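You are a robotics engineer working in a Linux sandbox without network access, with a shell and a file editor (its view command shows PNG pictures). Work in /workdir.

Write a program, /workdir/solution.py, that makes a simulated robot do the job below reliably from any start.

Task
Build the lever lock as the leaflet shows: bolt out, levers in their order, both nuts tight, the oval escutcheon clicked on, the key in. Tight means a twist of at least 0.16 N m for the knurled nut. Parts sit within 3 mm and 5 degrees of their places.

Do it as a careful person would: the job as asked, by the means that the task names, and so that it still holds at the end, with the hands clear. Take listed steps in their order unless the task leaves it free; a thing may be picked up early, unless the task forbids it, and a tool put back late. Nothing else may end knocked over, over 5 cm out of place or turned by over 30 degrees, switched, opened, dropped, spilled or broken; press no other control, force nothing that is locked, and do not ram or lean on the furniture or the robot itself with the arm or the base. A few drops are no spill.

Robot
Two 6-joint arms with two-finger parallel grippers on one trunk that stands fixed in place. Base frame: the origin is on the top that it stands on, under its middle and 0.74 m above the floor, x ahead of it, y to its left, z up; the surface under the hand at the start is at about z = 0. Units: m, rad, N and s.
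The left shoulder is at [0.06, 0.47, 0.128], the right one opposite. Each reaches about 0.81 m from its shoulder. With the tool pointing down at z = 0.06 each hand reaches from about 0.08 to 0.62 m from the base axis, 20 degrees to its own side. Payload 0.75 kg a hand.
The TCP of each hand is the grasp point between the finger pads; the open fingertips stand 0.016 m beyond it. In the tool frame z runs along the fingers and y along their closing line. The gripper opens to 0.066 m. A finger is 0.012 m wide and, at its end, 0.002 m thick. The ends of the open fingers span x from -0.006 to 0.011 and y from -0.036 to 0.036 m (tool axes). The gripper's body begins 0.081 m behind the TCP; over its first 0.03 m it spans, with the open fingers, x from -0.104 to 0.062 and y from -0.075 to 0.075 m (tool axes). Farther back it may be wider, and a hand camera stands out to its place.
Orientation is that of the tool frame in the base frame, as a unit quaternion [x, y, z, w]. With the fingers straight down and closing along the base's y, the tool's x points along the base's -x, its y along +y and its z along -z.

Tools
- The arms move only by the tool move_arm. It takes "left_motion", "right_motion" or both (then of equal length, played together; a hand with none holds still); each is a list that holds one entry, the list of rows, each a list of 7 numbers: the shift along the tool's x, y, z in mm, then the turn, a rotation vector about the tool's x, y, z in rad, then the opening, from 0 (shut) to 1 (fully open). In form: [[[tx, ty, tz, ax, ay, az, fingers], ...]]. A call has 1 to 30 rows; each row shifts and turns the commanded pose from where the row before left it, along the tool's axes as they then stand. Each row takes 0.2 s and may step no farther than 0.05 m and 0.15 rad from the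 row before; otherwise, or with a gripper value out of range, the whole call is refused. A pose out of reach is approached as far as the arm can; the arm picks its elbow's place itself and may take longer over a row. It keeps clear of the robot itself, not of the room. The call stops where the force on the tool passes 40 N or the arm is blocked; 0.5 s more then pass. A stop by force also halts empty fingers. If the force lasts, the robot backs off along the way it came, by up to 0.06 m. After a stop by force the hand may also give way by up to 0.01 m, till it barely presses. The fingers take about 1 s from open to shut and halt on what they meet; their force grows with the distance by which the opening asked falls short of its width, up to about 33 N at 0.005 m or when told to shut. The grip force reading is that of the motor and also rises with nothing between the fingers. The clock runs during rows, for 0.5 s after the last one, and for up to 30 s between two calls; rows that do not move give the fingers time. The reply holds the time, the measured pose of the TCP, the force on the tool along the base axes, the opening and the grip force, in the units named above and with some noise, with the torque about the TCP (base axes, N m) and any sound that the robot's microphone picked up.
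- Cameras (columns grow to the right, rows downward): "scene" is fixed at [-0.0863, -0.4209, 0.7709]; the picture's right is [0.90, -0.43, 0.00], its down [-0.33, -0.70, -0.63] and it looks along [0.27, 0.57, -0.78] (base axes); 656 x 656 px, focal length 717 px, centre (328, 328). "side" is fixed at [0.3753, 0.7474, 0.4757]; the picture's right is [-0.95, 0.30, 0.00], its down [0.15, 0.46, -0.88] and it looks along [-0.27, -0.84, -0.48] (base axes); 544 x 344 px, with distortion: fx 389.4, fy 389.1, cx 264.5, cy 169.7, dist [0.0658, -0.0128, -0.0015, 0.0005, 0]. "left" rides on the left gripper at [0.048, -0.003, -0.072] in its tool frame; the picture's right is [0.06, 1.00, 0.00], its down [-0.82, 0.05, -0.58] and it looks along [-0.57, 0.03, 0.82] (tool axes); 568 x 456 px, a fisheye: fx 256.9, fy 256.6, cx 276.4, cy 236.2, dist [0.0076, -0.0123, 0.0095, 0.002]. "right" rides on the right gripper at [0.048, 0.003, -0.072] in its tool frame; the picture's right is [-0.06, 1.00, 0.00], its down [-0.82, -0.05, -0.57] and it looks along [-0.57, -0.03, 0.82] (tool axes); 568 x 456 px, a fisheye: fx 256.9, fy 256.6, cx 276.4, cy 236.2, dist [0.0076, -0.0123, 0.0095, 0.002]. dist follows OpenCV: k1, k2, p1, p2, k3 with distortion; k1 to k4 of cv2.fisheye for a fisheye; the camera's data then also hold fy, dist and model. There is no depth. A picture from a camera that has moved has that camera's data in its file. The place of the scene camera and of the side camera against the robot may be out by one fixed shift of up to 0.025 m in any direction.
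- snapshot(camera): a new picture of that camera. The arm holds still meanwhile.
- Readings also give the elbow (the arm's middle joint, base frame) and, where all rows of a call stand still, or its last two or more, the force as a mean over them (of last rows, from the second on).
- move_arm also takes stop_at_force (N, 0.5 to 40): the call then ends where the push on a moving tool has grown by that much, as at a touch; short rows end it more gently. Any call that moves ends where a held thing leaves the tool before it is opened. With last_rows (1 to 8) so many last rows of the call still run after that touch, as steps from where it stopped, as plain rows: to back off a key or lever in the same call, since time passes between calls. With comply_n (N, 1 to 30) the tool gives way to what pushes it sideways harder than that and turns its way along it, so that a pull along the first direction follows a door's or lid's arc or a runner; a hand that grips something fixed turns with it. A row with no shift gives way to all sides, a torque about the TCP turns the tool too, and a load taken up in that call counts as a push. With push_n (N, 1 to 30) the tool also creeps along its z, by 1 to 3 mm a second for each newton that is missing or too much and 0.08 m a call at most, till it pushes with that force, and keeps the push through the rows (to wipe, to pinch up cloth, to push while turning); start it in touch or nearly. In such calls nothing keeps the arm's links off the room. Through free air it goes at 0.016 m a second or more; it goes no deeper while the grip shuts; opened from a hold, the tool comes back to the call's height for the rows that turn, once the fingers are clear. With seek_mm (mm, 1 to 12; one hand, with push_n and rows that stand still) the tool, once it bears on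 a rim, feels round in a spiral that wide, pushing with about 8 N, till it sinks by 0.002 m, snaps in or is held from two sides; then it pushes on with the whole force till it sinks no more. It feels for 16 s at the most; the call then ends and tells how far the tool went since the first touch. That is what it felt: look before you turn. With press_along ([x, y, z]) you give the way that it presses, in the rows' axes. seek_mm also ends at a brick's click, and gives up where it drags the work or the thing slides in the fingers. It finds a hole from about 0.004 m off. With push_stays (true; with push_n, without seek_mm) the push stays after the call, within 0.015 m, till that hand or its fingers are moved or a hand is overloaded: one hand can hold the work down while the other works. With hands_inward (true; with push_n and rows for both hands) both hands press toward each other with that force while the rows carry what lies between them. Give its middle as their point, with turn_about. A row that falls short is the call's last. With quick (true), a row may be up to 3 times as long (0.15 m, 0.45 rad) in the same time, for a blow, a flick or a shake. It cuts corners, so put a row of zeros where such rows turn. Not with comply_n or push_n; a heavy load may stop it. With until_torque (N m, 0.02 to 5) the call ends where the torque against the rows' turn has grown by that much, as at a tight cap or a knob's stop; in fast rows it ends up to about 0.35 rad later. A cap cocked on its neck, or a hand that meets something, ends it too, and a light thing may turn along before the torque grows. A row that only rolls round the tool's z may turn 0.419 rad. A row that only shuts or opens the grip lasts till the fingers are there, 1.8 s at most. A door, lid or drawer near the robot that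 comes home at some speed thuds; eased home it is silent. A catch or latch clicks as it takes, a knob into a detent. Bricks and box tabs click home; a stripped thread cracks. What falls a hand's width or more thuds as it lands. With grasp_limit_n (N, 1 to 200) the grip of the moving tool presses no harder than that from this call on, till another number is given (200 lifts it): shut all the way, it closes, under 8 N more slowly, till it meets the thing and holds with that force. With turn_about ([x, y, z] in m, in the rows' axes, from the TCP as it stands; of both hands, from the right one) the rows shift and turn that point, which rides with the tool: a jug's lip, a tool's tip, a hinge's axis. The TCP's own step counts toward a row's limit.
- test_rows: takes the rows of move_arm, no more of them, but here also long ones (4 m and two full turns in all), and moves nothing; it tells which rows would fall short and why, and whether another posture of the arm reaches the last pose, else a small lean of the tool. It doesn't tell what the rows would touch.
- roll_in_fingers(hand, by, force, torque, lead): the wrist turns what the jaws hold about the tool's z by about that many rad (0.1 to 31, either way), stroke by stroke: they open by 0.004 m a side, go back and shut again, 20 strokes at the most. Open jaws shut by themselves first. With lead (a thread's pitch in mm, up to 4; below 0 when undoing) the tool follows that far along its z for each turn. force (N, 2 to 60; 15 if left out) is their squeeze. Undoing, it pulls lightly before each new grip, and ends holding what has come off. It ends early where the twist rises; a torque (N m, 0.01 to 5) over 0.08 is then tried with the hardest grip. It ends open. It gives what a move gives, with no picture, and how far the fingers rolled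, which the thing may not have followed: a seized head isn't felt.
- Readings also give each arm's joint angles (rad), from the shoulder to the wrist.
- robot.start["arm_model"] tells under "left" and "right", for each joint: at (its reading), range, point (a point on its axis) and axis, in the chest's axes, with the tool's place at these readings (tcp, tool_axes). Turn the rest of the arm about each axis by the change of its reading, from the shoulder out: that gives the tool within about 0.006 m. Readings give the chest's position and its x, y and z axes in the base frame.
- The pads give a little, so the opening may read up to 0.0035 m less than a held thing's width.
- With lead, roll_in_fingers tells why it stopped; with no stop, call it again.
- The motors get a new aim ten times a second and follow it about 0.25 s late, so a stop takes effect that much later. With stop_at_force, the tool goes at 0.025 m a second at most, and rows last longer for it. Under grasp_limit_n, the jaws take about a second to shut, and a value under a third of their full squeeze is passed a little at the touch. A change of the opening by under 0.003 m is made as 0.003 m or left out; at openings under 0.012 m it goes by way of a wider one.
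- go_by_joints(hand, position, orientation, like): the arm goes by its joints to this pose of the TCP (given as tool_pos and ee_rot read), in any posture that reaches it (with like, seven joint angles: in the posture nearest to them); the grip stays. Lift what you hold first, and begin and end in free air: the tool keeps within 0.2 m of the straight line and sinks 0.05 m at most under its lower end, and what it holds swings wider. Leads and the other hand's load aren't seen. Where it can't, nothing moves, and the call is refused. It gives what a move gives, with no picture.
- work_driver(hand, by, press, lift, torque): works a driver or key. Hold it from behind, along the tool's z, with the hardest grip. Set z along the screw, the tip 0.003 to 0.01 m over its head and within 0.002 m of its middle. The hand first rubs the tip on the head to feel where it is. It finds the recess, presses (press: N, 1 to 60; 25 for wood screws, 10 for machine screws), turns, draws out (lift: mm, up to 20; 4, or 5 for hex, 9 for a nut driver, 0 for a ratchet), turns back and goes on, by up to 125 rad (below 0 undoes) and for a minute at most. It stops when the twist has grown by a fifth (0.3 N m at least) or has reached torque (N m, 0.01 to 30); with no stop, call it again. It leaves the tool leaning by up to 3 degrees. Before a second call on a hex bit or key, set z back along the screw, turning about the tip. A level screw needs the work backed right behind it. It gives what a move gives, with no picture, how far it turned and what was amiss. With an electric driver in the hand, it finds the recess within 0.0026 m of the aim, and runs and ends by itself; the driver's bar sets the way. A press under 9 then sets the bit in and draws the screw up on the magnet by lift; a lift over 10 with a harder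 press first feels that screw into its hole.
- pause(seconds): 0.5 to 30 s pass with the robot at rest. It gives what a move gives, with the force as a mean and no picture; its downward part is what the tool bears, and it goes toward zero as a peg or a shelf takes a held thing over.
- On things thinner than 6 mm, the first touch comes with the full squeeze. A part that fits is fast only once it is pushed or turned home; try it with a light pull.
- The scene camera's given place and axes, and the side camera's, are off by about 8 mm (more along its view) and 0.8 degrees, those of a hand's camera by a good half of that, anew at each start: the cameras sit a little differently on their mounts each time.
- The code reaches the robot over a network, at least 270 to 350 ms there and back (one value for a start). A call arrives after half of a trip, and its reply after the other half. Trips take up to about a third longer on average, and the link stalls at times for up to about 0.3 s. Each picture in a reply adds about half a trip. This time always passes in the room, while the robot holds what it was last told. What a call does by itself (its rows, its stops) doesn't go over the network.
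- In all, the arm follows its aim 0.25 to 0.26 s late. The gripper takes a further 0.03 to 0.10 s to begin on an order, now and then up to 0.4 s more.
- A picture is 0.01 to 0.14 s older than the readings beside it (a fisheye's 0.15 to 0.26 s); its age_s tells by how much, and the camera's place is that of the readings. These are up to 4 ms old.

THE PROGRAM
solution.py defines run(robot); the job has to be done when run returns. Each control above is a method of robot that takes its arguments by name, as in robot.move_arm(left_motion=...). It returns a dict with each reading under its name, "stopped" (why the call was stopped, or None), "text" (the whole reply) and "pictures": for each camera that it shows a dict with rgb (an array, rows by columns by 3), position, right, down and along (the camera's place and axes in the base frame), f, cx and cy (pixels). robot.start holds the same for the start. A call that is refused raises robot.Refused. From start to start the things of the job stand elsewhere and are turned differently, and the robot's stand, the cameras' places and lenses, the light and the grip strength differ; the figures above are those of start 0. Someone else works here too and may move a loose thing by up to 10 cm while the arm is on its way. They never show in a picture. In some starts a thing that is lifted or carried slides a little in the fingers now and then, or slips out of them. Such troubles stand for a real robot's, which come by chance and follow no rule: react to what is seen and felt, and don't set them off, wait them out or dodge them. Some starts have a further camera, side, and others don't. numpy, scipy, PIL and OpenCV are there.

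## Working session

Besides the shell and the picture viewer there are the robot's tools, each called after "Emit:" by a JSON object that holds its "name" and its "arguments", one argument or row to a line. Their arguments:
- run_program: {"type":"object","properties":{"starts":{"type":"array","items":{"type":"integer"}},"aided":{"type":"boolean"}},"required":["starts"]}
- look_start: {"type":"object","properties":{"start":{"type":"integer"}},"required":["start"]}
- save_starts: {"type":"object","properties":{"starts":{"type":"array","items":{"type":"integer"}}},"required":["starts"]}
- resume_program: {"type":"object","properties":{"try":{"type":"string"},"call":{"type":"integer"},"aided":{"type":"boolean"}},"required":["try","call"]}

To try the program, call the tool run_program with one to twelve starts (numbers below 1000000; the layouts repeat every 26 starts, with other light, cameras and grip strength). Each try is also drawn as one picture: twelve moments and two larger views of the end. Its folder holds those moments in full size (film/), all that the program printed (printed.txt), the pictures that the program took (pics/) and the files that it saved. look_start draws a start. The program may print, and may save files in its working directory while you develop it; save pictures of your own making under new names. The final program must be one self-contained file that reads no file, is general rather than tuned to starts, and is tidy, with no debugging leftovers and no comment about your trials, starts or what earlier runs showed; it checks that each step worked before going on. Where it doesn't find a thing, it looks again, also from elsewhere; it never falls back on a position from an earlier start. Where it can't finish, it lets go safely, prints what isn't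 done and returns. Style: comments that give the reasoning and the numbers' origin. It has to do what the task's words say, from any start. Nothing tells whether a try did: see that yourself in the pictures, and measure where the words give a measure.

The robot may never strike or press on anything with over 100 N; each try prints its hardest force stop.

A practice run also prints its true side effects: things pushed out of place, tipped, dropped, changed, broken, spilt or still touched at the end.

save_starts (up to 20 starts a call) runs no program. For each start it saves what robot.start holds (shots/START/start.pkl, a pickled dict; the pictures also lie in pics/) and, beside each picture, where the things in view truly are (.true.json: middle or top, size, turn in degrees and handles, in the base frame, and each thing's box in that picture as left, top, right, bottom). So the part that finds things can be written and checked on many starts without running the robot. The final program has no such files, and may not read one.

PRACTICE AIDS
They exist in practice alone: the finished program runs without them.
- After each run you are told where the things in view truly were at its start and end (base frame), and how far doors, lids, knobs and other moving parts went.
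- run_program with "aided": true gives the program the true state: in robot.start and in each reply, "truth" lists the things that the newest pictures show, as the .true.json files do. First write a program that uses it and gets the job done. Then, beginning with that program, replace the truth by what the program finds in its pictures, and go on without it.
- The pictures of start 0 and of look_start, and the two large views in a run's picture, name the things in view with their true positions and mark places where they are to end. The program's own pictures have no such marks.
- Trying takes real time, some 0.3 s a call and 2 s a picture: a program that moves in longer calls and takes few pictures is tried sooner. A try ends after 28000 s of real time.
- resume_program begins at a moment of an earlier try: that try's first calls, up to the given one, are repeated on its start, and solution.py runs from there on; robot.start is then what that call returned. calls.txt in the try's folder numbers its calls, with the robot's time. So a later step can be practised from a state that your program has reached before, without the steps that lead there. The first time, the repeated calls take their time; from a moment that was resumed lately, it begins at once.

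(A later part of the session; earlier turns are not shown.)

```bash
cd /workdir && cat src/a_geometry.py src/d_fingers.py src/g_relief.py
```

```text
import contextlib
import copy
import itertools

import cv2
import numpy as np
from scipy.spatial.transform import Rotation

# --------------------------------------------------------------------------------------
# Poses: 4 x 4 matrices in millimetres; angles are given in degrees.
# --------------------------------------------------------------------------------------

X, Y, Z = np.eye(3)


def pose(place=(0, 0, 0), axes=None):
    T = np.eye(4)
    T[:3, 3] = place
    if axes is not None:
        T[:3, :3] = axes
    return T


def shift(x=0.0, y=0.0, z=0.0):
    return pose((x, y, z))


def turn(axis, degrees):
    return pose(axes=Rotation.from_rotvec(np.radians(degrees) * unit(axis)).as_matrix())


def inverse(T):
    return pose(-T[:3, :3].T @ T[:3, 3], T[:3, :3].T)


def carry(T, points):
    return np.asarray(points, float) @ T[:3, :3].T + T[:3, 3]


def unit(v):
    v = np.asarray(v, float)
    return v / np.maximum(np.linalg.norm(v, axis=-1, keepdims=True), 1e-12)


def as_pose(step):
    """The pose for six numbers: a shift in mm and a rotation vector in degrees."""
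    return pose(step[:3], Rotation.from_rotvec(np.radians(step[3:])).as_matrix())


def as_step(T):
    return np.r_[T[:3, 3], np.degrees(Rotation.from_matrix(T[:3, :3]).as_rotvec())]


def gap(A, B):
    """How far two poses are apart: (mm, degrees)."""
    step = as_step(inverse(A) @ B)
    return np.linalg.norm(step[:3]), np.linalg.norm(step[3:])


def yaw_of(T):
    return np.degrees(np.arctan2(T[1, 0] - T[0, 1], T[0, 0] + T[1, 1]))


def tilt_of(T):
    return np.degrees(np.arccos(np.clip(T[2, 2], -1, 1)))


def wrap(degrees):
    return (degrees + 180) % 360 - 180


def grid(xs, ys, zs):
    return np.stack(np.meshgrid(xs, ys, zs), -1).reshape(-1, 3)


def widen(mask, pixels):
    return cv2.dilate(mask, cv2.getStructuringElement(cv2.MORPH_ELLIPSE, (2 * pixels + 1,) * 2))


def doubt(sigmas, frame=np.eye(4)):
    """The covariance of a pose whose errors (3 in mm, 3 in degrees) are independent in `frame`."""
    R, arm = frame[:3, :3], np.radians(np.cross(frame[:3, 3], frame[:3, :3].T).T)
    root = np.block([[R, arm], [np.zeros((3, 3)), R]]) * sigmas
    return root @ root.T


# --------------------------------------------------------------------------------------
# Shapes: every thing is a few prisms, seen by the cameras as sample points on their edges.
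# --------------------------------------------------------------------------------------

def box(x0, x1, y0, y1):
    return np.array([(x0, y0), (x1, y0), (x1, y1), (x0, y1)], float)


def oval(x, y, rx, ry=None, corners=24):
    a = np.arange(corners) * 2 * np.pi / corners
    return np.c_[x + rx * np.cos(a), y + (ry or rx) * np.sin(a)]


def rounded_box(x0, x1, y0, y1, radius):
    centres = [(x1 - radius, y1 - radius), (x0 + radius, y1 - radius),
               (x0 + radius, y0 + radius), (x1 - radius, y0 + radius)]
    return np.vstack([oval(x, y, radius, corners=16)[np.arange(4 * i, 4 * i + 5) % 16]
                      for i, (x, y) in enumerate(centres)])


def cross2(a, b):
    return a[..., 0] * b[..., 1] - a[..., 1] * b[..., 0]


class Prism:
    """An outline with holes, raised from z0 to z1 in `frame`. `rims` names the ends whose
    edges show ("t" top, "b" bottom, "f" the one that faces the eye, "s" the sides); they are
    sampled `sparse` times more thinly."""

    def __init__(self, outline, z0, z1, holes=(), frame=None, rims="tbs", sparse=1):
        self.rings = []
        for i, ring in enumerate([outline, *holes]):
            ring = np.asarray(ring, float)
            anticlockwise = cross2(ring, np.roll(ring, -1, 0)).sum() > 0
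            self.rings.append(ring if anticlockwise == (i == 0) else ring[::-1])
        self.z0, self.z1, self.rims, self.sparse = z0, z1, rims, sparse
        self.frame = np.eye(4) if frame is None else frame
        self.starts = np.vstack(self.rings)
        self.sides = np.vstack([np.roll(ring, -1, 0) - ring for ring in self.rings])
        self.low, self.high = self.starts.min(0), self.starts.max(0)
        self.corners = carry(self.frame, [(*corner, z) for z in (z0, z1) for corner in self.rings[0]])

    def moved(self, T):
        return Prism(self.rings[0], self.z0, self.z1, self.rings[1:], T @ self.frame, self.rims, self.sparse)

    def skin(self):
        """Points at most 4 mm apart round both of its ends."""
        round_ = np.vstack([a + side * np.linspace(0, 1, int(np.linalg.norm(side) / 4) + 1, False)[:, None]
                            for a, side in zip(self.starts, self.sides)])
        return carry(self.frame, np.vstack([np.c_[round_, np.full(len(round_), z)] for z in (self.z0, self.z1)]))

    def contains(self, points):
        """Even-odd test of plane points against the outline and its holes."""
        rel = points[:, None] - self.starts
        rise = self.sides[:, 1]
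        spans = (rel[..., 1] >= 0) != (rel[..., 1] >= rise)
        return (spans & ((cross2(self.sides, rel) > 0) == (rise > 0))).sum(1) % 2 == 1

    def hides(self, points, eye):
        """Which lines of sight from `points` to `eye` run through this prism."""
        back = inverse(self.frame)
        points, eye = carry(back, points), carry(back, eye)
        way = eye - points
        way[np.abs(way) < 1e-9] = 1e-9
        t0 = (np.r_[self.low, self.z0] - points) / way
        t1 = (np.r_[self.high, self.z1] - points) / way
        enter = np.maximum(np.minimum(t0, t1).max(1), 0)
        leave = np.minimum(np.maximum(t0, t1).min(1), 1)
        hidden = enter < leave
        near = np.flatnonzero(hidden)
        if len(near):
            a = (points[near] + way[near] * enter[near, None])[:, :2]
            d = (way[near] * (leave - enter)[near, None])[:, :2]
            rel = self.starts - a[:, None]
            det = cross2(d[:, None], self.sides)
            det[np.abs(det) < 1e-12] = 1e-12
            s, t = cross2(rel, self.sides) / det, cross2(rel, d[:, None]) / det
            crossed = ((s > 0) & (s < 1) & (t >= 0) & (t <= 1)).any(1)
            hidden[near] = crossed | self.contains(a + d / 2)
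        return hidden

    def edges(self):
        """Its edges as (start, end, normal of one face, normal of the other, smooth)."""
        for ring in self.rings:
            way = unit(np.roll(ring, -1, 0) - ring)
            normals = np.c_[way[:, 1], -way[:, 0], np.zeros(len(ring))]
            for i, a in enumerate(ring):
                b = ring[(i + 1) % len(ring)]
                if "t" in self.rims:
                    yield np.r_[a, self.z1], np.r_[b, self.z1], Z, normals[i], False
                if "b" in self.rims:
                    yield np.r_[a, self.z0], np.r_[b, self.z0], -Z, normals[i], False
                for z, out in ((self.z1, Z), (self.z0, -Z)) if "f" in self.rims else ():
                    yield np.r_[a, z], np.r_[b, z], out, out, False
                if "s" in self.rims and self.z1 - self.z0 > 3.5:
                    smooth = normals[i] @ normals[i - 1] > 0.85
                    yield np.r_[a, self.z0], np.r_[a, self.z1], normals[i - 1], normals[i], smooth


class Shape:
    """Prisms and painted lines (start, end, normal of their face), sampled `spacing` mm apart."""

    def __init__(self, prisms, lines=(), spacing=2.0, counts=None):
        self.prisms, self.spacing = prisms, spacing
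        edges = [(carry(p.frame, a), carry(p.frame, b), p.frame[:3, :3] @ n, p.frame[:3, :3] @ m, smooth, p.sparse)
                 for p in prisms for a, b, n, m, smooth in p.edges()]
        edges += [(np.array(a, float), np.array(b, float), n, n, False, 1) for a, b, n in lines]
        a, b, n, m, smooth, sparse = (np.array(column) for column in zip(*edges))
        length = np.linalg.norm(b - a, axis=1) / sparse
        self.counts = np.maximum(np.round(length / spacing), 1).astype(int) if counts is None else counts
        self.edge = np.repeat(np.arange(len(a)), self.counts)
        part = np.concatenate([(np.arange(k) + 0.5) / k for k in self.counts])
        self.points = a[self.edge] + (b - a)[self.edge] * part[:, None]
        self.tangents = unit(b - a)[self.edge]
        self.normals = n[self.edge], m[self.edge]
        self.smooth, self.painted = smooth[self.edge], self.edge >= len(a) - len(lines)
        self.weights = np.minimum(length / self.counts / spacing, 1)[self.edge]
        self.corners = np.vstack([prism.corners for prism in prisms] or [self.points])
        self.skin = np.vstack([self.points] + [prism.skin() for prism in prisms])
        self.middle = (self.corners.min(0) + self.corners.max(0)) / 2

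    def hides(self, points, eye):
        hidden = np.zeros(len(points), bool)
        for prism in self.prisms:
            hidden |= prism.hides(points, eye)
        return hidden

    def seen_from(self, eye):
        """Which samples show from `eye`; a round side shows only where it is the outline."""
        sight = unit(eye - self.points)
        one, other = ((sight * n).sum(1) > 0 for n in self.normals)
        seen = np.where(self.smooth, one != other, one | other)
        lifted = self.points + 0.3 * sight + 0.1 * unit(self.normals[0] + self.normals[1])
        seen[seen] = ~self.hides(lifted[seen], eye)
        return seen


# --------------------------------------------------------------------------------------
# The fingers, in the tool frame. Measured in hand pictures taken at several openings: each is
# a triangular frame whose inner face leans in by 1 in 10, so that the tips meet first.
# --------------------------------------------------------------------------------------

TIP = 16.0                          # the tips stand this far beyond the TCP
PAD = 3.15                          # x of the middle of the 10 mm wide tips
WIDEST = 66.0


def on_finger(x, z, thickness=0.0):
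    return (x, 0.1 * (TIP - z) + thickness, z)


def bulge(angles, thickness):
    return [on_finger(16.3 + 11.2 * np.cos(a), -49.7 + 11.2 * np.sin(a), thickness) for a in np.radians(angles)]


# The edges of a finger that its own camera sees against the background.
FINGER_EDGES = [[on_finger(-1.8, TIP), on_finger(8.1, TIP)],
                [on_finger(-1.8, TIP), on_finger(-25.1, -50)],
                [on_finger(8.1, TIP, 1.55), on_finger(17.84, -32, 18.46)],
                bulge(range(-20, 51, 10), 18.85),
                [on_finger(-15, -55.5), on_finger(16, -55.5)]]
# Convex pieces that make up a finger: the tip, the middle and the root.
FINGER_PIECES = [[on_finger(x, z, t) for z, xs, thick in sections for x in xs for t in (0, thick)] for sections in (
    [(TIP, (-1.8, 8.1), 1.6), (-36, (-20.2, 18.7), 19)],
    [(-36, (-20.2, 18.7), 19), (-42, (-22.3, 24.7), 19), (-47, (-24, 27.4), 19), (-54, (-26, 27.4), 19),
     (-60, (-24, 21), 19)],
    [(-60, (-19, 19), 19), (-78, (-19, 19), 19)])]


def both_fingers(points, opening):
    return [np.asarray(points) * (1, side, 1) + (0, side * opening / 2, 0) for side in (1, -1)]


def finger_points():
    points = []
    for z in (16, 14, 12, 9, 6, 2, -3, -9, -16, -25, -36, -47, -60):
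        back, thick = TIP - z, min(1.6 + 0.35 * (TIP - z), 19)
        for x in np.linspace(-1.8 - 0.35 * back, 8.1 + 0.2 * back + 8 * (z < -40), 5):
            points += [on_finger(x, z, t) for t in (0, thick / 2, thick)]
    return np.array(points)


FINGER = finger_points()
# The rest of the hand, as the other hand's camera shows it: the fingers' rail, the camera on
# its stalk, the block that stands out opposite to it, and the wrist.
BODY = np.vstack([grid(np.linspace(-32, 32, 6), np.linspace(-75, 75, 13), [-76, -112]),
                  grid([40, 52], [-8, 8], [-68]), grid([62], [-8, 8], [-78, -90]),
                  *(grid([x], [-24, -8, 8, 24], [z]) for x, z in
                    [(-46, -115), (-60, -108), (-75, -101), (-90, -96), (-104, -101), (-114, -124)]),
                  grid([-36, 0, 36], [-36, 0, 36], [-135, -170, -205, -240])])
# The robot keeps the fingers and this much of the body away from its own shoulder, whose two
# round steps are (radius, height). These are the sizes at which test_rows begins to refuse a pose.
GUARDED = BODY[BODY[:, 0] > -80]
SHOULDER = [(114, 84), (90, 134)]


def along_all_edges(corners, steps=5):
    """Points on all lines between the corners: a fisheye bends a convex body's edges."""
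    corners = np.asarray(corners, float)
    parts = np.linspace(0, 1, steps + 1)[:, None, None, None]
    return (corners * parts + corners[:, None] * (1 - parts)).reshape(-1, 3)


def blank_fingers(view, tool, opening, margin=2):
    """Marks what the fingers cover in a hand picture as not to be seen."""
    covered = np.zeros_like(view.free)
    for piece in FINGER_PIECES:
        for points in both_fingers(along_all_edges(piece), opening):
            pixels = view.project(carry(tool, points)).astype(np.float32)
            cv2.fillConvexPoly(covered, np.round(16 * cv2.convexHull(pixels)).astype(np.int32), 1, shift=4)
    view.free[cv2.dilate(covered, cv2.getStructuringElement(cv2.MORPH_ELLIPSE, (2 * margin + 1,) * 2)) > 0] = 0


def find_fingers(view, tool, opening):
    """Where the tool truly is for this camera, from the outline of its dark, open fingers."""
    lines = [(a, b, -side * Y) for edge in FINGER_EDGES
             for side, points in zip((1, -1), both_fingers(edge, opening)) for a, b in zip(points, points[1:])]
    shape = Shape([], lines, spacing=1.5)
    index, pixels, normals, _ = view.outline(shape, tool)
    # Of many shifts, take the one where it is darkest just inside the outline and lightest outside.
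    cores = both_fingers(on_finger(0, -25, 6), opening)
    inward = view.project(carry(tool, np.where(shape.points[index, 1:2] > 0, *cores))) - pixels
    normals *= np.sign((normals * inward).sum(1))[:, None]
    light = np.log(cv2.GaussianBlur(view.rgb.max(2), (0, 0), 2) + 10)
    steps = np.arange(-12, 12.1, 1.5)
    shifts = np.stack(np.meshgrid(steps, steps, steps), -1).reshape(-1, 3)
    at = view.project(carry(tool, shape.points[index[::2]] + shifts[:, None]))
    contrast = view.sample(light, at - 4 * normals[::2]) - view.sample(light, at + 4 * normals[::2])
    best = shifts[(np.clip(contrast, -0.7, 0.7) * view.is_free(at)).mean(1).argmax()]
    # Only the edge at the fingers' root tells their distance, so the fit starts from several.
    cov = doubt((5, 5, 5, 0.7, 0.7, 0.7))
    first = fit(shape, tool @ pose(best), [view], cov, (6, 4, 3))
    return max((fit(shape, first.pose @ shift(-0.1 * z, 0, z), [view], cov, (6, 4, 3, 2, 1.5), tool)
                for z in np.arange(-4, 4.1, 0.8)), key=lambda found: found.support)

# --------------------------------------------------------------------------------------
# Keeping clear: a map of heights, and points on the hand that have to stay above it
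# --------------------------------------------------------------------------------------

class Relief:
    """The height of everything on the table in 1 mm cells, also widened by some margins. The
    hand's body is to keep at least `berth` mm to the side of it."""
    CORNER = np.array([-360, -640])
    CELLS = grid(np.arange(860), np.arange(1240), [0]).reshape(1240, 860, 3)[..., :2].astype(np.int16) + CORNER.astype(np.int16)

    def __init__(self, ground, things, berth):
        self.berth, heights = berth, np.full(ground.shape, TABLE, np.float32)
        bodies = [(carry(T, prism.corners), prism, T) for shape, T in things for prism in shape.prisms]
        for corners, prism, T in sorted(bodies, key=lambda body: body[0][:, 2].max()):
            if tilt_of(T @ prism.frame) < 3:
                rings = [carry(T @ prism.frame, np.c_[ring, np.full(len(ring), prism.z1)])[:, :2] for ring in prism.rings]
            else:
                rings = [cv2.convexHull(corners[:, :2].astype(np.float32))[:, 0]]
            cv2.fillPoly(heights, [np.round(8 * (ring - self.CORNER)).astype(np.int32) for ring in rings],
                         float(corners[:, 2].max()), shift=3)
        self.maps = {0: np.maximum(heights, ground)}

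    def under(self, points, margin):
        if margin not in self.maps:
            self.maps[margin] = widen(self.maps[0], margin) if margin > 0 else -widen(-self.maps[0], -margin)
        cells = np.clip(np.round(points[:, :2] - self.CORNER).astype(int), 0, (859, 1239))
        return self.maps[margin][cells[:, 1], cells[:, 0]]

    def lowered(self, shape, T):
        """That pose, raised or lowered till the shape touches what is under it."""
        points = carry(T, shape.skin)
        return shift(z=(self.under(points, -2) - points[:, 2]).max()) @ T

    def settled(self, shape, T):
        """The same, but only as far as a picture may be mistaken about heights."""
        lowered = self.lowered(shape, T)
        return lowered if abs(lowered - T)[2, 3] < 3 else T

    def rise(self, tool, openings, margin=0, load=(), floor=TABLE):
        """How far the hand has to rise for its fingers, at all the openings, and for the points
        of its load to be just clear of what is within `margin` of them. The body stays 4 mm up."""
        near = carry(tool, np.vstack([side for opening in openings for side in both_fingers(FINGER, opening)]
                                     + [np.reshape(load, (-1, 3))]))
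        far = carry(tool, BODY)
        return max((np.maximum(self.under(near, margin), floor) - near[:, 2]).max(),
                   (self.under(far, max(self.berth, margin)) - far[:, 2]).max() + 4)


def route(arm, target, relief, load=()):
    """Joint angles that take the hand up, over all that is on the way, and down to the target.
    If the hand's long side would sweep into something tall, the wrist rolls first or last,
    or the hand goes by way of the open space over the case."""
    goal = arm.solve(target, room=0.3)
    if goal is None:
        return None
    start, openings = arm.tool, (arm.opening, arm.fingers)
    low, up, down = min(start[2, 3], target[2, 3]), [arm.q], [goal]
    for height in low + np.array([0, 10, 20, 35, 50, 75, 100, 140, 190]):
        # At the edge of its reach, an end cannot go as high as that, and stays as high as it got.
        up = arm.line(shift(z=max(height - start[2, 3], 0)) @ start, arm.q, 20) or up
        down = arm.line(shift(z=max(height - target[2, 3], 0)) @ target, goal, 20) or down
        a, b = up[-1], down[-1]
        vias = [[], [np.r_[b[:5], a[5]]], [np.r_[a[:5], b[5]]]]
        hub = arm.solve(shift(z=height) @ DOWN)
        if height > 100 and hub is not None:
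            vias.append([np.r_[hub[:5], a[5]], np.r_[hub[:5], b[5]]])
        for via in vias:
            across = [q for c, d in zip([a] + via, via + [b])
                      for q in np.linspace(c, d, int(np.abs((d - c) * np.maximum(LEVERAGE, 130)).max() / 9) + 2)]
            tools = [arm.tool_at(q) for q in across]
            if min(map(arm.clearance, across)) < min(arm.clearance(a), arm.clearance(b), 20) - 1:
                continue
            # Near its ends the way may be as tight as the ends themselves are. Far from them it
            # stays over any low part, in case that is not where it was seen.
            free = [min(gap(T, end)[0] + gap(T, end)[1] for end in (start, target)) for T in tools]
            if all(relief.rise(T, openings, 9 if room > 30 else 2, load, 20 if room > 60 else TABLE) < -min(8, room / 3)
                   for T, room in zip(tools, free)):
                return up + across + down[-2::-1] + [goal]
    return None
```

```bash
cd /workdir && cat src/h_search.py src/j_scene.py
```

```text
# --------------------------------------------------------------------------------------
# Searching: what stands out from the bare board and table, and which part lies there how
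# --------------------------------------------------------------------------------------

def beyond_board(points):
    x, y = points[..., 0], points[..., 1]
    return np.maximum.reduce([BOARD[0] - x, x - BOARD[1], BOARD[2] - y, y - BOARD[3]])


# Places all over the work area, 2 mm apart, at half the height of a part that lies there.
SPOTS = grid(np.arange(-240, 290, 2.0), np.arange(-440, 380, 2.0), [6]).reshape(410, 265, 3)
SPOTS[..., 2] += TABLE * (beyond_board(SPOTS) > 0)

# Colours as logarithms of brightness, red / green and green / blue, against the grey table:
# the usual value and its spread, as measured in hand pictures under many lights.
WOOD, GLARE = np.array([0, 0.15, 0.18]), np.array([0.55, 0, -0.04])
PAINT = (0.35, 0.2, 0.17)
COLOURS = {"red": ((0.1, 0.62, 0.02), PAINT), "white": (GLARE, PAINT), "blue": ((0.03, -0.3, -0.44), PAINT),
           "black": ((-0.4, 0.03, 0), PAINT), "green": ((-0.08, -0.52, 0.38), PAINT), "purple": ((0.1, 0.34, -0.53), PAINT),
           "steel": ((0.3, 0, -0.04), (0.7, 0.1, 0.12)), "blued": ((-0.25, 0, -0.07), (0.7, 0.08, 0.09)),
           "brass": ((-0.05, 0.15, 0.48), (0.5, 0.12, 0.16))}


def likeness(colour, name):
    """From 0 to 1. Glare washes a paint out in part, and brass altogether."""
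    usual, spread = COLOURS[name]
    return np.max([(1 - 0.6 * wash) * np.exp(-(((colour - usual - wash * (GLARE - usual)) / spread) ** 2).sum(-1))
                   for wash in ((0, 0.33, 0.66, 1) if name == "brass" else (0, 0.3))], axis=0)


def silhouette(view, things):
    covered = np.zeros_like(view.free)
    for shape, T in things:
        for prism in shape.prisms:
            pixels = np.round(16 * np.clip(view.project(carry(T, prism.corners)), -999, 1999)).astype(np.int32)
            n = len(pixels) // 2
            for face in [pixels[n:]] + [pixels[[i, (i + 1) % n, (i + 1) % n + n, i + n]] for i in range(n)]:
                cv2.fillPoly(covered, [face], 1, shift=4)
    return covered


class Foreground:
    """For each pixel of a view: its colour, how much it stands out from the bare ground
    (0 to 1), and whether it shows a place at which a loose part could be."""

    def __init__(self, view, ground):
        height, width = view.free.shape
        pixels = grid(np.arange(width), np.arange(height), [0]).reshape(height, width, 3)[..., :2]
        upper, lower = (view.on_level(pixels, z) for z in (0, TABLE))
        board = beyond_board(upper) < 0
        near = (view.free > 0) & (np.linalg.norm(lower - view.eye, axis=2) < 2.2 * (view.eye[2] - TABLE))
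        self.open = near.copy()
        for z in (TABLE + 1, 0, 15, 30, 50, 70, 95, 120, 150):
            cells = np.clip(view.on_level(pixels, z)[..., :2] - Relief.CORNER, 0, (859, 1239)).astype(int)
            self.open &= (ground[cells[..., 1], cells[..., 0]] < z) | (board & (z < 0))
        light = np.log(view.smoothed + 8)
        colour = np.dstack([light.mean(2), light[..., 0] - light[..., 1], light[..., 1] - light[..., 2]])
        surfaces = [(self.open & board, WOOD), (self.open & ~board & (beyond_board(lower) > 0), 0 * WOOD)]
        most, own = max(surfaces, key=lambda surface: surface[0].sum())
        self.colour = colour = colour - (np.median(colour[most], axis=0) - own).astype(np.float32)
        differences, wide = [], (int(560 / view.eye[2] ** 0.5),) * 2
        for surface, bare in surfaces:
            bare = np.median(colour[surface], axis=0) if surface.sum() > 3000 else bare
            # Shadows are soft, so the bare ground's colour is the local mean of what is like it.
            for limits in ((0.5, 0.08, 0.12), (0.2, 0.05, 0.07), (0.12, 0.04, 0.05)):
                like = (surface & (np.abs(colour - bare) < limits).all(2))[..., None].astype(np.float32)
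                total, count = (cv2.blur(cv2.blur(image, wide), wide) for image in (colour * like, like))
                bare = (total + 0.01 * bare) / (count[..., None] + 0.01)
            off = (colour - bare) / (0.25, 0.05, 0.06)
            off[..., 0] = np.maximum(off[..., 0], -0.55 * off[..., 0])      # darker may be a shadow
            differences.append((off ** 2).sum(2))
        # Along the board's edge, either ground will do, and so will the wood of its dark side.
        side = (((colour - WOOD) / (1.5, 0.1, 0.12)) ** 2).sum(2) + 9 * (colour[..., 0] > WOOD[0] + 0.15)
        edge = (beyond_board(upper) > -4) & (np.minimum(beyond_board(upper), beyond_board(lower)) < 4)
        difference = np.where(edge, np.minimum.reduce([*differences, side]), np.where(board, *differences))
        self.stands_out = (difference ** 2 / (difference ** 2 + 1)).astype(np.float32)
        # The board's own edges would speak for any long, thin part, so they are not counted.
        self.view = copy.copy(view)
        self.view.free, self.view.maps = view.free.copy(), {}
        for z, level in ((0, upper), (TABLE, lower)):
            self.view.free[(np.abs(beyond_board(level)) < (view.eye[2] - z) / 130) & ((z == 0) | ~board)] = 0


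def top_view(foregrounds, things):
    """The foregrounds laid together over SPOTS, without the things that are known: how much
    each spot stands out, and its colour."""
    total, colour, count = 0, 0, 1e-3
    for foreground in foregrounds:
        view = foreground.view
        unknown = (foreground.open & (widen(silhouette(view, things), 2) == 0)).astype(np.float32)
        pixels = view.project(SPOTS)
        weight = view.sample(unknown, pixels) * unit(view.eye - SPOTS)[..., 2] ** 3
        total = total + weight * view.sample(foreground.stands_out, pixels)
        colour = colour + weight[..., None] * view.sample(foreground.colour, pixels)
        count = count + weight
    return total / (count + 0.05), colour / count[..., None]


def find_leaflet(views):
    """The middle and direction of the leaflet's foot. Of all places for it, this is the one at
    which its white margin is the most brighter than what lies just outside."""
    def contrast(poses, inner, outer):
        total = 0
        for view in views:
            light = np.log(view.smoothed.min(2) + 8)
            a, b = (view.project(np.array([carry(T, points) for T in poses])) for points in (inner, outer))
            total = total + (np.clip(view.sample(light, a) - view.sample(light, b), -0.4, 0.4)
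                             * view.is_free(a) * view.is_free(b)).sum(1)
        return total

    def placed(x, y, yaw):
        return shift(x, y, TABLE) @ turn(Z, yaw)

    slope = unit((LEAFLET[0], 0, LEAFLET[2]))
    foot = grid([0], np.arange(-150, 151, 10), [0])
    feet = grid(np.arange(130, 290, 2), [0], np.arange(-15, 15.1, 0.75))
    x, _, yaw = feet[contrast([placed(*place) for place in feet], foot + 4 * slope, foot - 4 * X).argmax()]
    sides = np.array([up * slope + side * LEAFLET[1] / 2 * Y for up in range(5, 100, 5) for side in (1, -1)])
    inward = -np.sign(sides * Y)
    feet = [(*carry(placed(x, 0, yaw), along * Y)[:2], yaw) for along in range(-130, 131, 2)]
    return feet[contrast([placed(*place) for place in feet], sides + 4 * inward, sides - 4 * inward).argmax()]


def candidates(part, stands_out, colour, count):
    """The spots that look most like the part's mark."""
    size = np.clip(np.ptp(part.shape.corners[:, :2], axis=0).min() / 6, 2.5, 12)
    merit = cv2.GaussianBlur((stands_out * likeness(colour, part.colour)).astype(np.float32), (0, 0), size)
    merit -= 0.5 * cv2.GaussianBlur(merit, (0, 0), 3 * size)
    peaks = np.argwhere((merit == widen(merit, 9)) & (merit > 0.04))
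    spots = [SPOTS[i, j] for i, j in sorted(peaks, key=lambda peak: -merit[tuple(peak)])[:count]]
    # Standing in its holder, the key is too thin and too tall to show in a view from the top.
    return [np.r_[HOLDER, 40.0]] * (part.name == "key") + spots


def postures(part, spot, relief):
    """The ways in which the part may lie at the spot, in groups of (how far it may be tilted from
    them, poses): flat in each of its rests, or leaning on the board's edge."""
    at_edge = abs(beyond_board(spot)) < np.ptp(part.shape.corners, axis=0).max() / 2 + 5
    edge = np.cross(Z, [beyond_board(spot + way) - beyond_board(spot) for way in (X, Y, Z)])
    levels = relief.under(spot + grid([-12, 0, 12], [-12, 0, 12], [0]), 2)
    levels = {*levels[levels < 42], *((0.0, TABLE) if at_edge else ())} or {TABLE}      # higher is the robot
    for rest in part.rests[part.name == "key":]:        # the key cannot stand on its tip
        turns = [turn(Z, yaw) @ rest for yaw in range(0, 360 // (len(part.alike) if abs(rest[2, 2]) > 0.95 else 1), 10)]
        for level in levels:
            yield 1, [part.lying(turned, spot, level) for turned in turns]
        if at_edge:
            yield 6, [part.lying(turn(edge, lean) @ turned, spot, TABLE) for turned in turns for lean in (9, 20, 31)]


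def leanings(part, T, relief):
    """Poses like that one in which the part leans, whichever way, on what is under it."""
    middle = pose(carry(T, part.shape.middle))
    return [relief.lowered(part.shape, middle @ turn(turn(Z, way)[:3, 0], lean) @ turn(Z, yaw) @ inverse(middle) @ T)
            for way, lean, yaw in grid(range(0, 360, 45), (10, 22, 35), (-10, 0, 10))]


def in_holder(part, T):
    return part.name == "key" and T is not None and np.linalg.norm(T[:2, 3] - HOLDER) < 10 and tilt_of(T) < 10


def unrest(part, T, relief):
    """By how many mm the part would be sunk into what is under it, or hang in the air."""
    points = carry(T, part.shape.skin)
    clear = points[:, 2] - relief.under(points, 2)
    sunk, hanging = (relief.under(points, -2) - points[:, 2]).max(), clear.min()
    if tilt_of(part.nearest_rest(T)) > 6:
        # A leaning part has to touch something higher up, too.
        hanging = max(hanging, clear[points[:, 2] - clear > points[:, 2].min() + 2].min(initial=6))
    return max(sunk - 1, 0) + max(hanging - 1, 0)


def rate(part, found, foregrounds, relief, things):
    """Rates a fit by its edges, by how much more its silhouette stands out than a narrow ring
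    round it, by the colour at its mark, by stray edges on its plain faces, and by whether the
    part could rest like that. A part rates 0.65 to 1.2, an empty place below 0.45."""
    inside, outside, colours, strays = [], [], [np.full(10, 0.3)], [np.zeros(40)]
    mark = Shape([Prism(box(-7, 7, -7, 7), -3, 0, rims="t")]), found.pose @ pose(part.mark)
    for foreground in foregrounds:
        view = foreground.view
        own = silhouette(view, [(part.shape, found.pose)])
        ring = (widen(own, 5) > widen(own, 1)) & (silhouette(view, things) == 0)
        inside.append(foreground.stands_out[(own > 0) & foreground.open])
        outside.append(foreground.stands_out[ring & foreground.open])
        colours.append(likeness(foreground.colour[(own & silhouette(view, [mark]) > 0) & foreground.open], part.colour))
        index, pixels, _, _ = view.outline(part.shape, found.pose)
        pixels, drawn = np.round(pixels).astype(np.int32), 1 - own
        drawn[pixels[:, 1], pixels[:, 0]] = 1
        if part.shape.painted[index].any():     # what painted lines enclose may be patterned
            cv2.fillConvexPoly(drawn, cv2.convexHull(pixels[part.shape.painted[index]]), 1)
        strays.append(view.edge_maps(0).max(0)[(widen(drawn, 3) == 0) & (view.free > 0)] / 255)
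    inside, outside, colour, stray = (sum(map(np.sum, values)) / max(sum(map(len, values)), 1)
                                      for values in (inside, outside, colours, strays))
    found.rating = found.support + 0.5 * (inside - outside - stray) - 2 * max(0.25 - colour, 0)
    if not in_holder(part, found.pose) and not part.is_seated(found.pose, part.pinned):
        found.rating -= 0.04 * unrest(part, found.pose, relief)
    return found


def examine(part, spot, foregrounds, relief, things, hints):
    """Rated fits of the part at the spot, best first. `hints` are poses at which it was seen."""
    around = spot + grid([-20, 0, 20], [-20, 0, 20], [0])
    clear = [(f.view.sample(np.float32(f.open), f.view.project(around)).mean() ** 3 / np.linalg.norm(f.view.eye - spot) ** 2, f)
             for f in foregrounds]
    best = max(quality for quality, _ in clear)
    foregrounds = [f for quality, f in sorted(clear, key=lambda item: -item[0])[:3] if quality >= 0.15 * best]
    views = [f.view for f in foregrounds]
    things = [(shape, T) for shape, T in things if np.linalg.norm(carry(T, shape.corners) - spot, axis=1).min() < 100]

    def rated(T, tilt):
        cov = doubt((4, 4, 1 + 0.3 * tilt, tilt, tilt, 6), pose(part.shape.middle, T[:3, :3].T))
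        return rate(part, fit(part.shape, T, views, cov, (5, 4, 3, 2, 1.5), others=things), foregrounds, relief, things)

    def best_of(groups, radius):
        guesses = []
        for tilt, poses in groups:
            slid = [slide(views[:2], part.shape, T, radius) for T in poses]
            slid = [(score - 0.02 * unrest(part, T, relief), T, tilt) for score, T in slid]
            guesses += sorted(slid, key=lambda guess: -guess[0])[:3]
        return [rated(T, tilt) for _, T, tilt in sorted(guesses, key=lambda guess: -guess[0])[:12]]

    fits = best_of(postures(part, spot, relief), np.clip(np.ptp(part.shape.corners, axis=0)[:2].min() / 4 + 9, 12, 24))
    if part.name == "key" and np.linalg.norm(spot[:2] - HOLDER) < 15:       # the holder's slot takes it one way only
        fits.append(rated(shift(*HOLDER), 1.5))
    if part.upset:
        likeliest = []
        for T in hints + [found.pose for found in sorted(fits, key=lambda found: -found.support)]:
            if all(max(part.apart(T, other)) > 15 for other in likeliest):
                likeliest.append(T)
        hints = hints + [part.seat] * int(np.linalg.norm((carry(part.seat, part.mark) - spot)[:2]) < 15)
        fits += [rated(T, 6) for T in hints] + best_of([(6, leanings(part, T, relief)) for T in likeliest[:3]], 12)
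    return sorted(fits, key=lambda found: -found.rating)

# --------------------------------------------------------------------------------------
# The scene: what is known of the table, and how the hand cameras keep it up to date
# --------------------------------------------------------------------------------------

# Hand poses in the base frame from which the case is looked for, and at which a hand waits.
STATIONS = {"left": [(260, 130, 200, 0), (300, 200, 230, -50), (230, 60, 250, 0)],
            "right": [(270, -180, 220, 90), (220, -130, 240, 70), (330, -130, 240, 110)]}
PARKS = {"left": (320, 430, 200), "right": (320, -430, 200)}

# The robot's own pole and shoulders, as round steps: place in the base frame, radius, height.
STANDS = [((0, 0), 52, 45), ((0, 0), 33, 92), ((0, 0), 20, 900),
          *(((60, y), radius, height) for y in (470, -470) for radius, height in [(112, -4), (66, 70), (45, 170)])]


def downward(x, y, z, yaw=0, pitch=0):
    return shift(x, y, z) @ turn(Z, yaw) @ turn(Y, pitch) @ DOWN


class Scene:
    def __init__(self, robot):
        self.robot = robot
        self.arms = self.left, self.right = Arm(robot, "left"), Arm(robot, "right")
        self.parts = kit()
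        self.fixtures = Shape(fixture_prisms())
        self.world = Shape(fixture_prisms() + board_prisms())
        self.leaflet = None         # its foot's middle and direction
        self.parked = set()

    def loose(self, but=None):
        return [(part.shape, part.pose) for part in self.parts if part.pose is not None and part is not but]

    def things(self, but=None):
        """All that may hide a part."""
        return [(self.fixtures, np.eye(4))] + self.loose(but)

    def ground(self):
        """The heights of the table, of the robot's pole and shoulders, and of the leaflet."""
        ground = np.full(Relief.CELLS.shape[:2], TABLE, np.float32)
        base = np.average([arm.state[:2] for arm in self.arms], 0, [1 / np.diag(arm.cov)[:2] ** 2 for arm in self.arms])
        for place, radius, height in STANDS:
            cv2.circle(ground, tuple(int(c) for c in base + place - Relief.CORNER), radius, height, -1)
        if self.leaflet is not None:
            x, y, yaw = self.leaflet
            behind, along = ((Relief.CELLS - (x, y)) @ turn(Z, yaw)[:2, :2]).transpose(2, 0, 1)
            height = np.minimum((behind + 2) / LEAFLET[0], 1) * LEAFLET[2] * (np.abs(along) < LEAFLET[1] / 2 + 8)
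            ground = np.maximum(ground, TABLE + height)
        return ground.astype(np.float32)

    def relief(self, but=None, planning=False):
        """Plans keep a wider berth, so that they still hold when things are seen a little differently."""
        return Relief(self.ground(), [(self.world, np.eye(4))] + self.loose(but), 12 if planning else 5)

    def park(self, arm):
        if arm not in self.parked:
            target = pose(arm.state[:3]) @ downward(*PARKS[arm.hand])
            if arm.mount is None:   # it starts high above everything
                arm.reach(target)
            else:
                self.move(arm, target)
            self.parked.add(arm)

    def use(self, arm):
        """Only one hand at a time is over the board."""
        self.park(self.right if arm is self.left else self.left)
        self.parked.discard(arm)

    def move(self, arm, target):
        self.carry_along(arm)
        load = carry(inverse(arm.hold), arm.held.shape.points[::3]) if arm.held else ()
        path = route(arm, target, self.relief(arm.held), load)
        if path is None:
            raise NoWay("no clear way for the %s hand" % arm.hand)
        if not arm.follow(path):
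            raise Trouble("the %s hand was stopped on its way" % arm.hand)

    def travel(self, arm, target):
        self.use(arm)
        self.move(arm, target)

    def find_case(self, arm):
        """First bearings for an arm: its fingers tell how its camera sits, the case where it is."""
        self.use(arm)
        best = 0
        for station in STATIONS[arm.hand]:
            arm.reach(pose(arm.state[:3]) @ downward(*station))
            view = arm.snapshot()
            fingers = find_fingers(view, arm.chain.forward(arm.q), arm.opening)
            if fingers.support > best:
                best, arm.mount = fingers.support, inverse(fingers.pose) @ view.pose
            if best < 0.85 and station != STATIONS[arm.hand][-1]:
                continue
            # The case is the one large blue-green thing on the table.
            spots = grid(np.arange(50, 480, 4), np.arange(-250, 400, 4), [24]).reshape(-1, 108, 3) + arm.state[:3]
            pixels = arm.place(view).project(spots)
            red, green, _ = view.sample(view.smoothed, pixels).transpose(2, 0, 1)
            teal = np.clip((green - red) / (green + red + 20), -0.1, 0.2) * view.is_free(pixels)
            teal = cv2.blur(teal, (23, 29)) - cv2.blur(teal, (41, 47))
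            arm.state[:2] -= spots.reshape(-1, 3)[teal.argmax(), :2]
            view.pose = arm.tool @ arm.mount
            case = Shape(case_prisms())
            guesses = sweep(view, case, [shift(z=z) @ turn(Z, a) for z in (-15, 0, 15) for a in range(-8, 9, 2)], 36, 3)
            cov = arm.doubts()[1]
            found = max((fit(self.world, T @ shift(*nudge), [view], cov, (8, 6, 4, 3, 2, 1.5), np.eye(4))
                         for _, T in guesses for nudge in ((0, 0), (3, 3), (-3, -3))), key=lambda f: f.support)
            if found.support > 0.55:
                arm.learn(view, found)
                return view
        raise Trouble("the case was not found")

    def look(self, arm):
        """A picture from where the hand is; the case and the board in it tell where that is."""
        view = arm.place(arm.snapshot())
        self.carry_along(arm)
        others, cov = [(part.cover, part.pose) for part in self.parts if part.pose is not None], arm.doubts()[1]
        found = fit(self.world, np.eye(4), [view], cov, (6, 4, 3, 2, 1.5), others=others)
        if found.support < 0.7 and found.count > 40:
            # The board can slide, and a fit can lock on to the wrong side of a wall: look farther afield.
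            starts = sweep(view, self.world, [shift(z=z) for z in (-4, 0, 4)], 16, others=others, keep=3)
            wide = arm.doubts(UPSET)[1]
            rival = max((fit(self.world, T, [view], wide, prior=np.eye(4), others=others) for _, T in starts),
                        key=lambda f: f.support, default=found)
            if rival.support > max(found.support + 0.04, 0.46) + 6 / found.count:
                arm.cov, found = arm.cov + UPSET, rival
        if found.support > 0.4 + 4 / max(found.count, 1):
            arm.learn(view, found)
            self.carry_along(arm)
        return view

    def carry_along(self, arm):
        if arm.held:
            arm.held.pose = arm.tool @ inverse(arm.hold)

    def track(self, part, views, guess, sigmas, radius=12):
        """Fits a part near where it is expected; `sigmas` tell how near, in the world's axes."""
        others, middle = self.things(part), pose(part.shape.middle)
        cov = doubt(sigmas, middle @ pose(axes=guess[:3, :3].T))
        turns = [guess @ middle @ turn(guess[2, :3], a * sigmas[5]) @ inverse(middle) for a in (-1, 0, 1)]
        starts = [guess] + [T for _, T in sweep(views[-1], part.shape, turns, radius, others=others, keep=2)]
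        return max((fit(part.shape, T, views, cov, prior=guess, others=others) for T in starts), key=lambda f: f.support)

    def fix(self, part):
        """Makes a seated part one of the fixed things by which the hands take their bearings."""
        prisms = [prism.moved(part.seat) for prism in part.shape.prisms]
        self.fixtures, self.world = Shape(self.fixtures.prisms + prisms), Shape(self.world.prisms + prisms)
        part.pose = None
```

```bash
cd /workdir && cat src/k_planning.py src/l_finding.py
```

```text
# --------------------------------------------------------------------------------------
# Planning: how to take a part, and where to set it down if it has to be taken anew
# --------------------------------------------------------------------------------------

LOOK = 45                           # the hand looks at a part from this far above its grip
STEEPEST = 54                       # leaning more, the hand's camera would be on the table

# Places on the board and the table where a part may be set down if nothing else lies there.
STAGES = [(-5, -105), (-10, -150), (20, -200), (90, -150), (90, -90), (90, -20), (90, 40), (-95, -60), (-95, 0),
          (-95, 60), (31, 190), (-44, 190), (60, -345), (-20, -345), (-175, 60), (60, 340)]


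def upward(tool):
    """The way off a part: as straight up as the pads allow. One mm of height."""
    way = Z - tool[2, 1] * tool[:3, 1]
    return way / way[2]


def above(tool, height):
    return pose(height * upward(tool)) @ tool


def lean_of(tool):
    return 180 - tilt_of(tool)


def strain(arm, tool, height, opening=WIDEST):
    """A cost for the arm's posture at the tool's pose and that high over it; infinite out of reach."""
    q = arm.solve(tool, opening=opening)
    high = None if q is None else arm.solve(above(tool, height), q, opening=opening)
    if high is None or abs(high[5] - q[5]) > 1:
        return np.inf
    tight = 0.7 - high[2], 0.5 - q[4], abs(q[5]) - 2.8, (22 - arm.clearance(q, opening)) / 40
    return 10 * np.maximum(tight, 0).sum() + lean_of(tool) / 30


class Take:
    """A way to take a part: `hold` is the tool's pose in the frame of the part once that has
    been turned by `alike`. Unless it goes to its seat, it is let go at `put` and then lies at `ends`."""

    def __init__(self, arm, grip, alike, hold, opening, cost):
        self.arm, self.grip, self.alike, self.hold, self.opening, self.cost = arm, grip, alike, hold, opening, cost
        self.put = self.ends = None


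def takes(arm, part, at, relief, rest=None, brink=np.eye(4)):
    """The ways, best first, in which the arm can take the part at that pose without touching
    anything else, so that it can then be seated or, with `rest`, be set down that way or on a
    brink of it."""
    found = []
    steepest = STEEPEST + tilt_of(brink) / 3                # on end, it keeps the hand farther from the table
    # A round part is taken with level pads; of its turns, every second one is enough.
    is_round = len(part.alike) > 2
    alikes = part.alike[::2] if is_round and abs(at[2, 2]) > 0.95 else part.alike
    for grip in (grip for grip in part.grips if grip.final or rest is not None):
        for hold in (hold for hold in grip.holds if lean_of(hold if rest is None else rest @ brink @ hold) < steepest):
            for alike in alikes:
                tool = at @ alike @ hold
                if lean_of(tool) > STEEPEST or abs(tool[2, 1]) > (0.14 if is_round else 0.6):
                    continue
                for spare in (16, 10, 5, 3):
                    openings = (grip.width - 2, min(grip.width + spare, WIDEST))
                    rise = max(relief.rise(tool, openings, 1) + grip.clear, 0)
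                    if rise <= grip.give:
                        tool = above(tool, rise)
                        cost = grip.cost + strain(arm, tool, LOOK, openings[1]) + 8 / spare + rise / 3
                        cost += 1.5 * (relief.rise(tool, openings, 4) > 0)
                        cost += 3 * sum(max(gap(tool, failed)) < 10 for failed in part.failures)
                        found.append(Take(arm, grip, alike, inverse(at @ alike) @ tool, openings[1], cost))
                        break
    return sorted((take for take in found if take.cost < np.inf), key=lambda take: take.cost)


def seating(arm, part, hold, width, relief, leeway=0):
    """The best (cost, seat, height of letting go) for a part that is held that way. A hold is never
    quite as planned; for that, it may be let go `leeway` mm higher."""
    options = [(np.inf, part.seat, 0)]
    for alike in part.alike:
        tool = part.seat @ alike @ hold
        drop = max(relief.rise(tool, (width - 3, width + 3)) + 0.3, 0)
        if drop <= part.drop + 1 + leeway and lean_of(tool) < STEEPEST + leeway:
            # The nearer the camera is to the part's origin, its hole or tip, the better it guides.
            far = np.linalg.norm((hold @ arm.mount)[:3, 3])
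            cost = strain(arm, tool, part.entry + 10) + drop / 3 + far / 15
            options.append((cost, part.seat @ alike, max(min(drop, part.drop), drop - 1)))
    return min(options, key=lambda option: option[0])


def setting(arm, put, hold, width, relief, most=5):
    """A cost for setting a part down at `put` that is held that way; it may drop `most` mm."""
    tool = put @ hold
    drop = max(relief.rise(tool, (width - 3, min(width + 10, WIDEST)), 3) + 0.3, 0)
    return strain(arm, tool, 25) + drop if drop < most else np.inf


def stages(part, rest, relief):
    """The poses at which the part can lie on bare, level ground with room round it."""
    for spot in STAGES:
        on_board = beyond_board(np.array(spot)) < 0
        level = 0 if on_board else TABLE
        for yaw in range(0, 360, 30):
            put = part.lying(turn(Z, yaw) @ rest, spot, level)
            corners = carry(put, part.shape.corners)
            if relief.under(corners, 12).max() <= level and (not on_board or beyond_board(corners).max() < -8):
                yield put


def plan_direct(scene, part, at, relief, tries=8):
    """The best way to take the part from that pose straight to its seat, or None. The case is
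    on the left arm's side, and the right arm, stretched that far, moves by jerks of some mm. But
    the key's holder may be out of the left arm's reach."""
    arms = scene.arms if part.name == "key" else [scene.left]
    options = [take for arm in arms for take in takes(arm, part, at, relief)[:tries]]
    for take in options:
        take.cost += seating(take.arm, part, take.hold, take.grip.width, relief)[0] + 5 * (take.arm is scene.right)
    return min((take for take in options if take.cost < np.inf), key=lambda take: take.cost, default=None)


def plan_staging(scene, part, rest, relief, brink=np.eye(4)):
    """The best way to set the part down in that rest, or on a brink from which it topples into
    it, at a place from which it can go on."""
    ready = tilt_of(rest) < 45 or part.name == "key"       # from there it is to go straight to its seat
    firsts = [take for arm in scene.arms for take in takes(arm, part, part.pose, relief, rest, brink)[:5]]
    best, known = None, {}
    for put in stages(part, rest, relief) if firsts else ():
        cost, take = min(((take.cost + setting(take.arm, put @ brink, take.hold, take.grip.width, relief), take)
                          for take in firsts), key=lambda option: option[0])
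        if cost >= (best[0] if best else np.inf):
            continue
        # An upright round part is the same at any turn, so its place alone tells what can follow.
        key = np.round(put[:3, 3] if ready and len(part.alike) > 2 else put, 1).tobytes()
        if key not in known:
            nexts = [plan_direct(scene, part, put, relief, 1)] if ready else \
                    [take for arm in scene.arms for way in part.brinks or [np.eye(4)]
                     for take in takes(arm, part, put, relief, np.eye(4), way)]
            known[key] = min((take.cost for take in nexts if take), default=np.inf)
        if cost + known[key] < (best[0] if best else np.inf):
            best = cost + known[key], take, put
    if best:
        _, take, put = best
        take.put, take.ends = put @ brink, put
        return take


def plan(scene, part):
    """The next take, or None. A part that cannot go straight to its seat, as it lies too far off
    or the wrong way, is first set down elsewhere; leaning from one side to the other in between,
    a hand turns it by up to a quarter turn. Where even that fails, it is moved as it lies."""
    relief = scene.relief(part, planning=True)
    part.pose = relief.settled(part.shape, part.pose)
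    take = plan_direct(scene, part, part.pose, relief)
    for rest in sorted(part.rests, key=tilt_of)[part.name == "key":]:      # the key cannot stand on its tip
        for brink in [np.eye(4)] + (part.brinks if tilt_of(rest) < 1 else []):
            take = take or plan_staging(scene, part, rest, relief, brink)
    return take

# --------------------------------------------------------------------------------------
# Finding the parts
# --------------------------------------------------------------------------------------

# From these places (x, y, pitch), 180 mm up, the hand cameras cover the board and its surroundings.
LOOKOUTS = {"right": [(110, -195, 0), (130, -310, 0), (-60, -250, 10)],
            "left": [(140, -10, 0), (140, 170, 0), (-60, 160, 8)]}
PLAUSIBLE = 0.5                     # the least rating at which a part is taken to be there


def look_from(scene, arm, tool):
    """A list with the picture from that pose; an empty one if the hand has no way there."""
    arm.fingers = WIDEST
    try:
        scene.travel(arm, tool)
    except NoWay:
        return []
    return [scene.look(arm)]


def overlook(scene, arm, offset=(0, 0, 0)):
    """Pictures from the arm's lookouts, all shifted by the offset."""
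    views = []
    for x, y, pitch in LOOKOUTS[arm.hand]:
        tool = shift(*offset) @ downward(x, y, 180, 0, pitch)
        if strain(arm, tool, 0) < np.inf and scene.relief(planning=True).rise(tool, (WIDEST,), 9) < -8:
            views += look_from(scene, arm, tool)
    return views


def looks(scene, spot, height):
    """Yields pictures of the spot from that high over it, each from another side."""
    relief, sides = scene.relief(planning=True), []
    for arm in scene.arms:
        options = []
        for yaw, pitch in grid(range(-180, 180, 30), (0, 15, 30), [0])[:, :2]:
            # The camera stands 40 mm aside, as flat metal glares when it is seen from straight above.
            tool = pose(spot) @ downward(0, 0, 0, yaw, pitch) @ shift(-8, 0, -height)
            cost = strain(arm, tool, 20)
            if cost < 6 and relief.rise(tool, (WIDEST,), 9) < -8:
                options.append((cost + pitch / 15 + abs(arm.solve(tool, opening=WIDEST)[5] - arm.q[5]), yaw, tool))
        for _, yaw, tool in sorted(options, key=lambda option: option[0]):
            if all(abs(wrap(yaw - side)) > 75 for side in sides):
                sides.append(yaw)
                yield from look_from(scene, arm, tool)


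def search(scene, part, foregrounds, empty=()):
    """Gives the part the likeliest pose in the foregrounds away from the `empty` spots, or none.
    Places at which known things lie are tried last: it may have fallen on one of them."""
    part.pose, best = None, PLAUSIBLE
    relief, things = scene.relief(), scene.things()
    for known in (things, []):
        for spot in candidates(part, *top_view(foregrounds, known), 6):
            for found in examine(part, spot, foregrounds, relief, things, [])[:1]:
                middle = carry(found.pose, part.shape.middle)
                if found.rating > best and all(np.linalg.norm(middle - other) > 12 for other in empty):
                    part.pose, best = part.levelled(found.pose), found.rating
            if best > (PLAUSIBLE if part.name == "key" else 0.9):
                break
        if part.pose is not None:
            return


def survey(scene):
    """Finds the case, the leaflet and, roughly, all parts. Those that are the most distinct come
    first, so that they are not taken for others."""
    views = []
    for arm in (scene.right, scene.left):
        views += [scene.find_case(arm)] + overlook(scene, arm)
    scene.leaflet = find_leaflet(views)
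    foregrounds = [Foreground(view, scene.ground()) for view in views]
    order = ("cap", "lever", "bolt", "escutcheon", "block", "nut", "key", "comb")
    for part in sorted(scene.parts, key=lambda part: order.index(part.name.split()[-1])):
        search(scene, part, foregrounds)


def inspect(scene, part):
    """Looks closely at where the part is thought to be, from more sides till it is clear how it
    lies. Tells whether it is there."""
    spot, foregrounds, best = carry(part.pose, part.mark), [], None
    for view in itertools.islice(looks(scene, part.middle, 62), 3):
        foregrounds.append(Foreground(view, scene.ground()))
        best, *others = examine(part, spot, foregrounds, scene.relief(part), scene.things(part), [part.pose])
        rival = max((other.rating for other in others if part.apart(other.pose, best.pose)[1] > 30), default=0)
        if best.rating > max(rival + 0.1, PLAUSIBLE + 0.1) or (best.rating < PLAUSIBLE and len(foregrounds) > 1):
            break
    if best is None or best.rating < PLAUSIBLE:
        return False
    part.pose = part.levelled(best.pose)
    return True


def find(scene, part):
    """Makes sure where the part is: by a close look at where it was seen last, else by pictures
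    of all round there, else by pictures of the whole table, taken from new places each time."""
    empty = [] if part.pose is None else [part.middle]
    if empty and inspect(scene, part):
        return
    for offset in [None] * len(empty) + [(0, 0, -20), (-35, 40, 0), (30, -45, 20)]:
        if offset is None:
            views = list(itertools.islice(looks(scene, empty[0], 150), 3))
        else:
            views, empty = [view for arm in (scene.right, scene.left) for view in overlook(scene, arm, offset)], []
        foregrounds = [Foreground(view, scene.ground()) for view in views]
        for _ in range(3 if views else 0):
            search(scene, part, foregrounds, empty)
            if part.pose is None:
                break
            if in_holder(part, part.pose) or inspect(scene, part):
                return
            empty.append(part.middle)
    part.pose = None
    raise Trouble("the %s was not found" % part.name)
```

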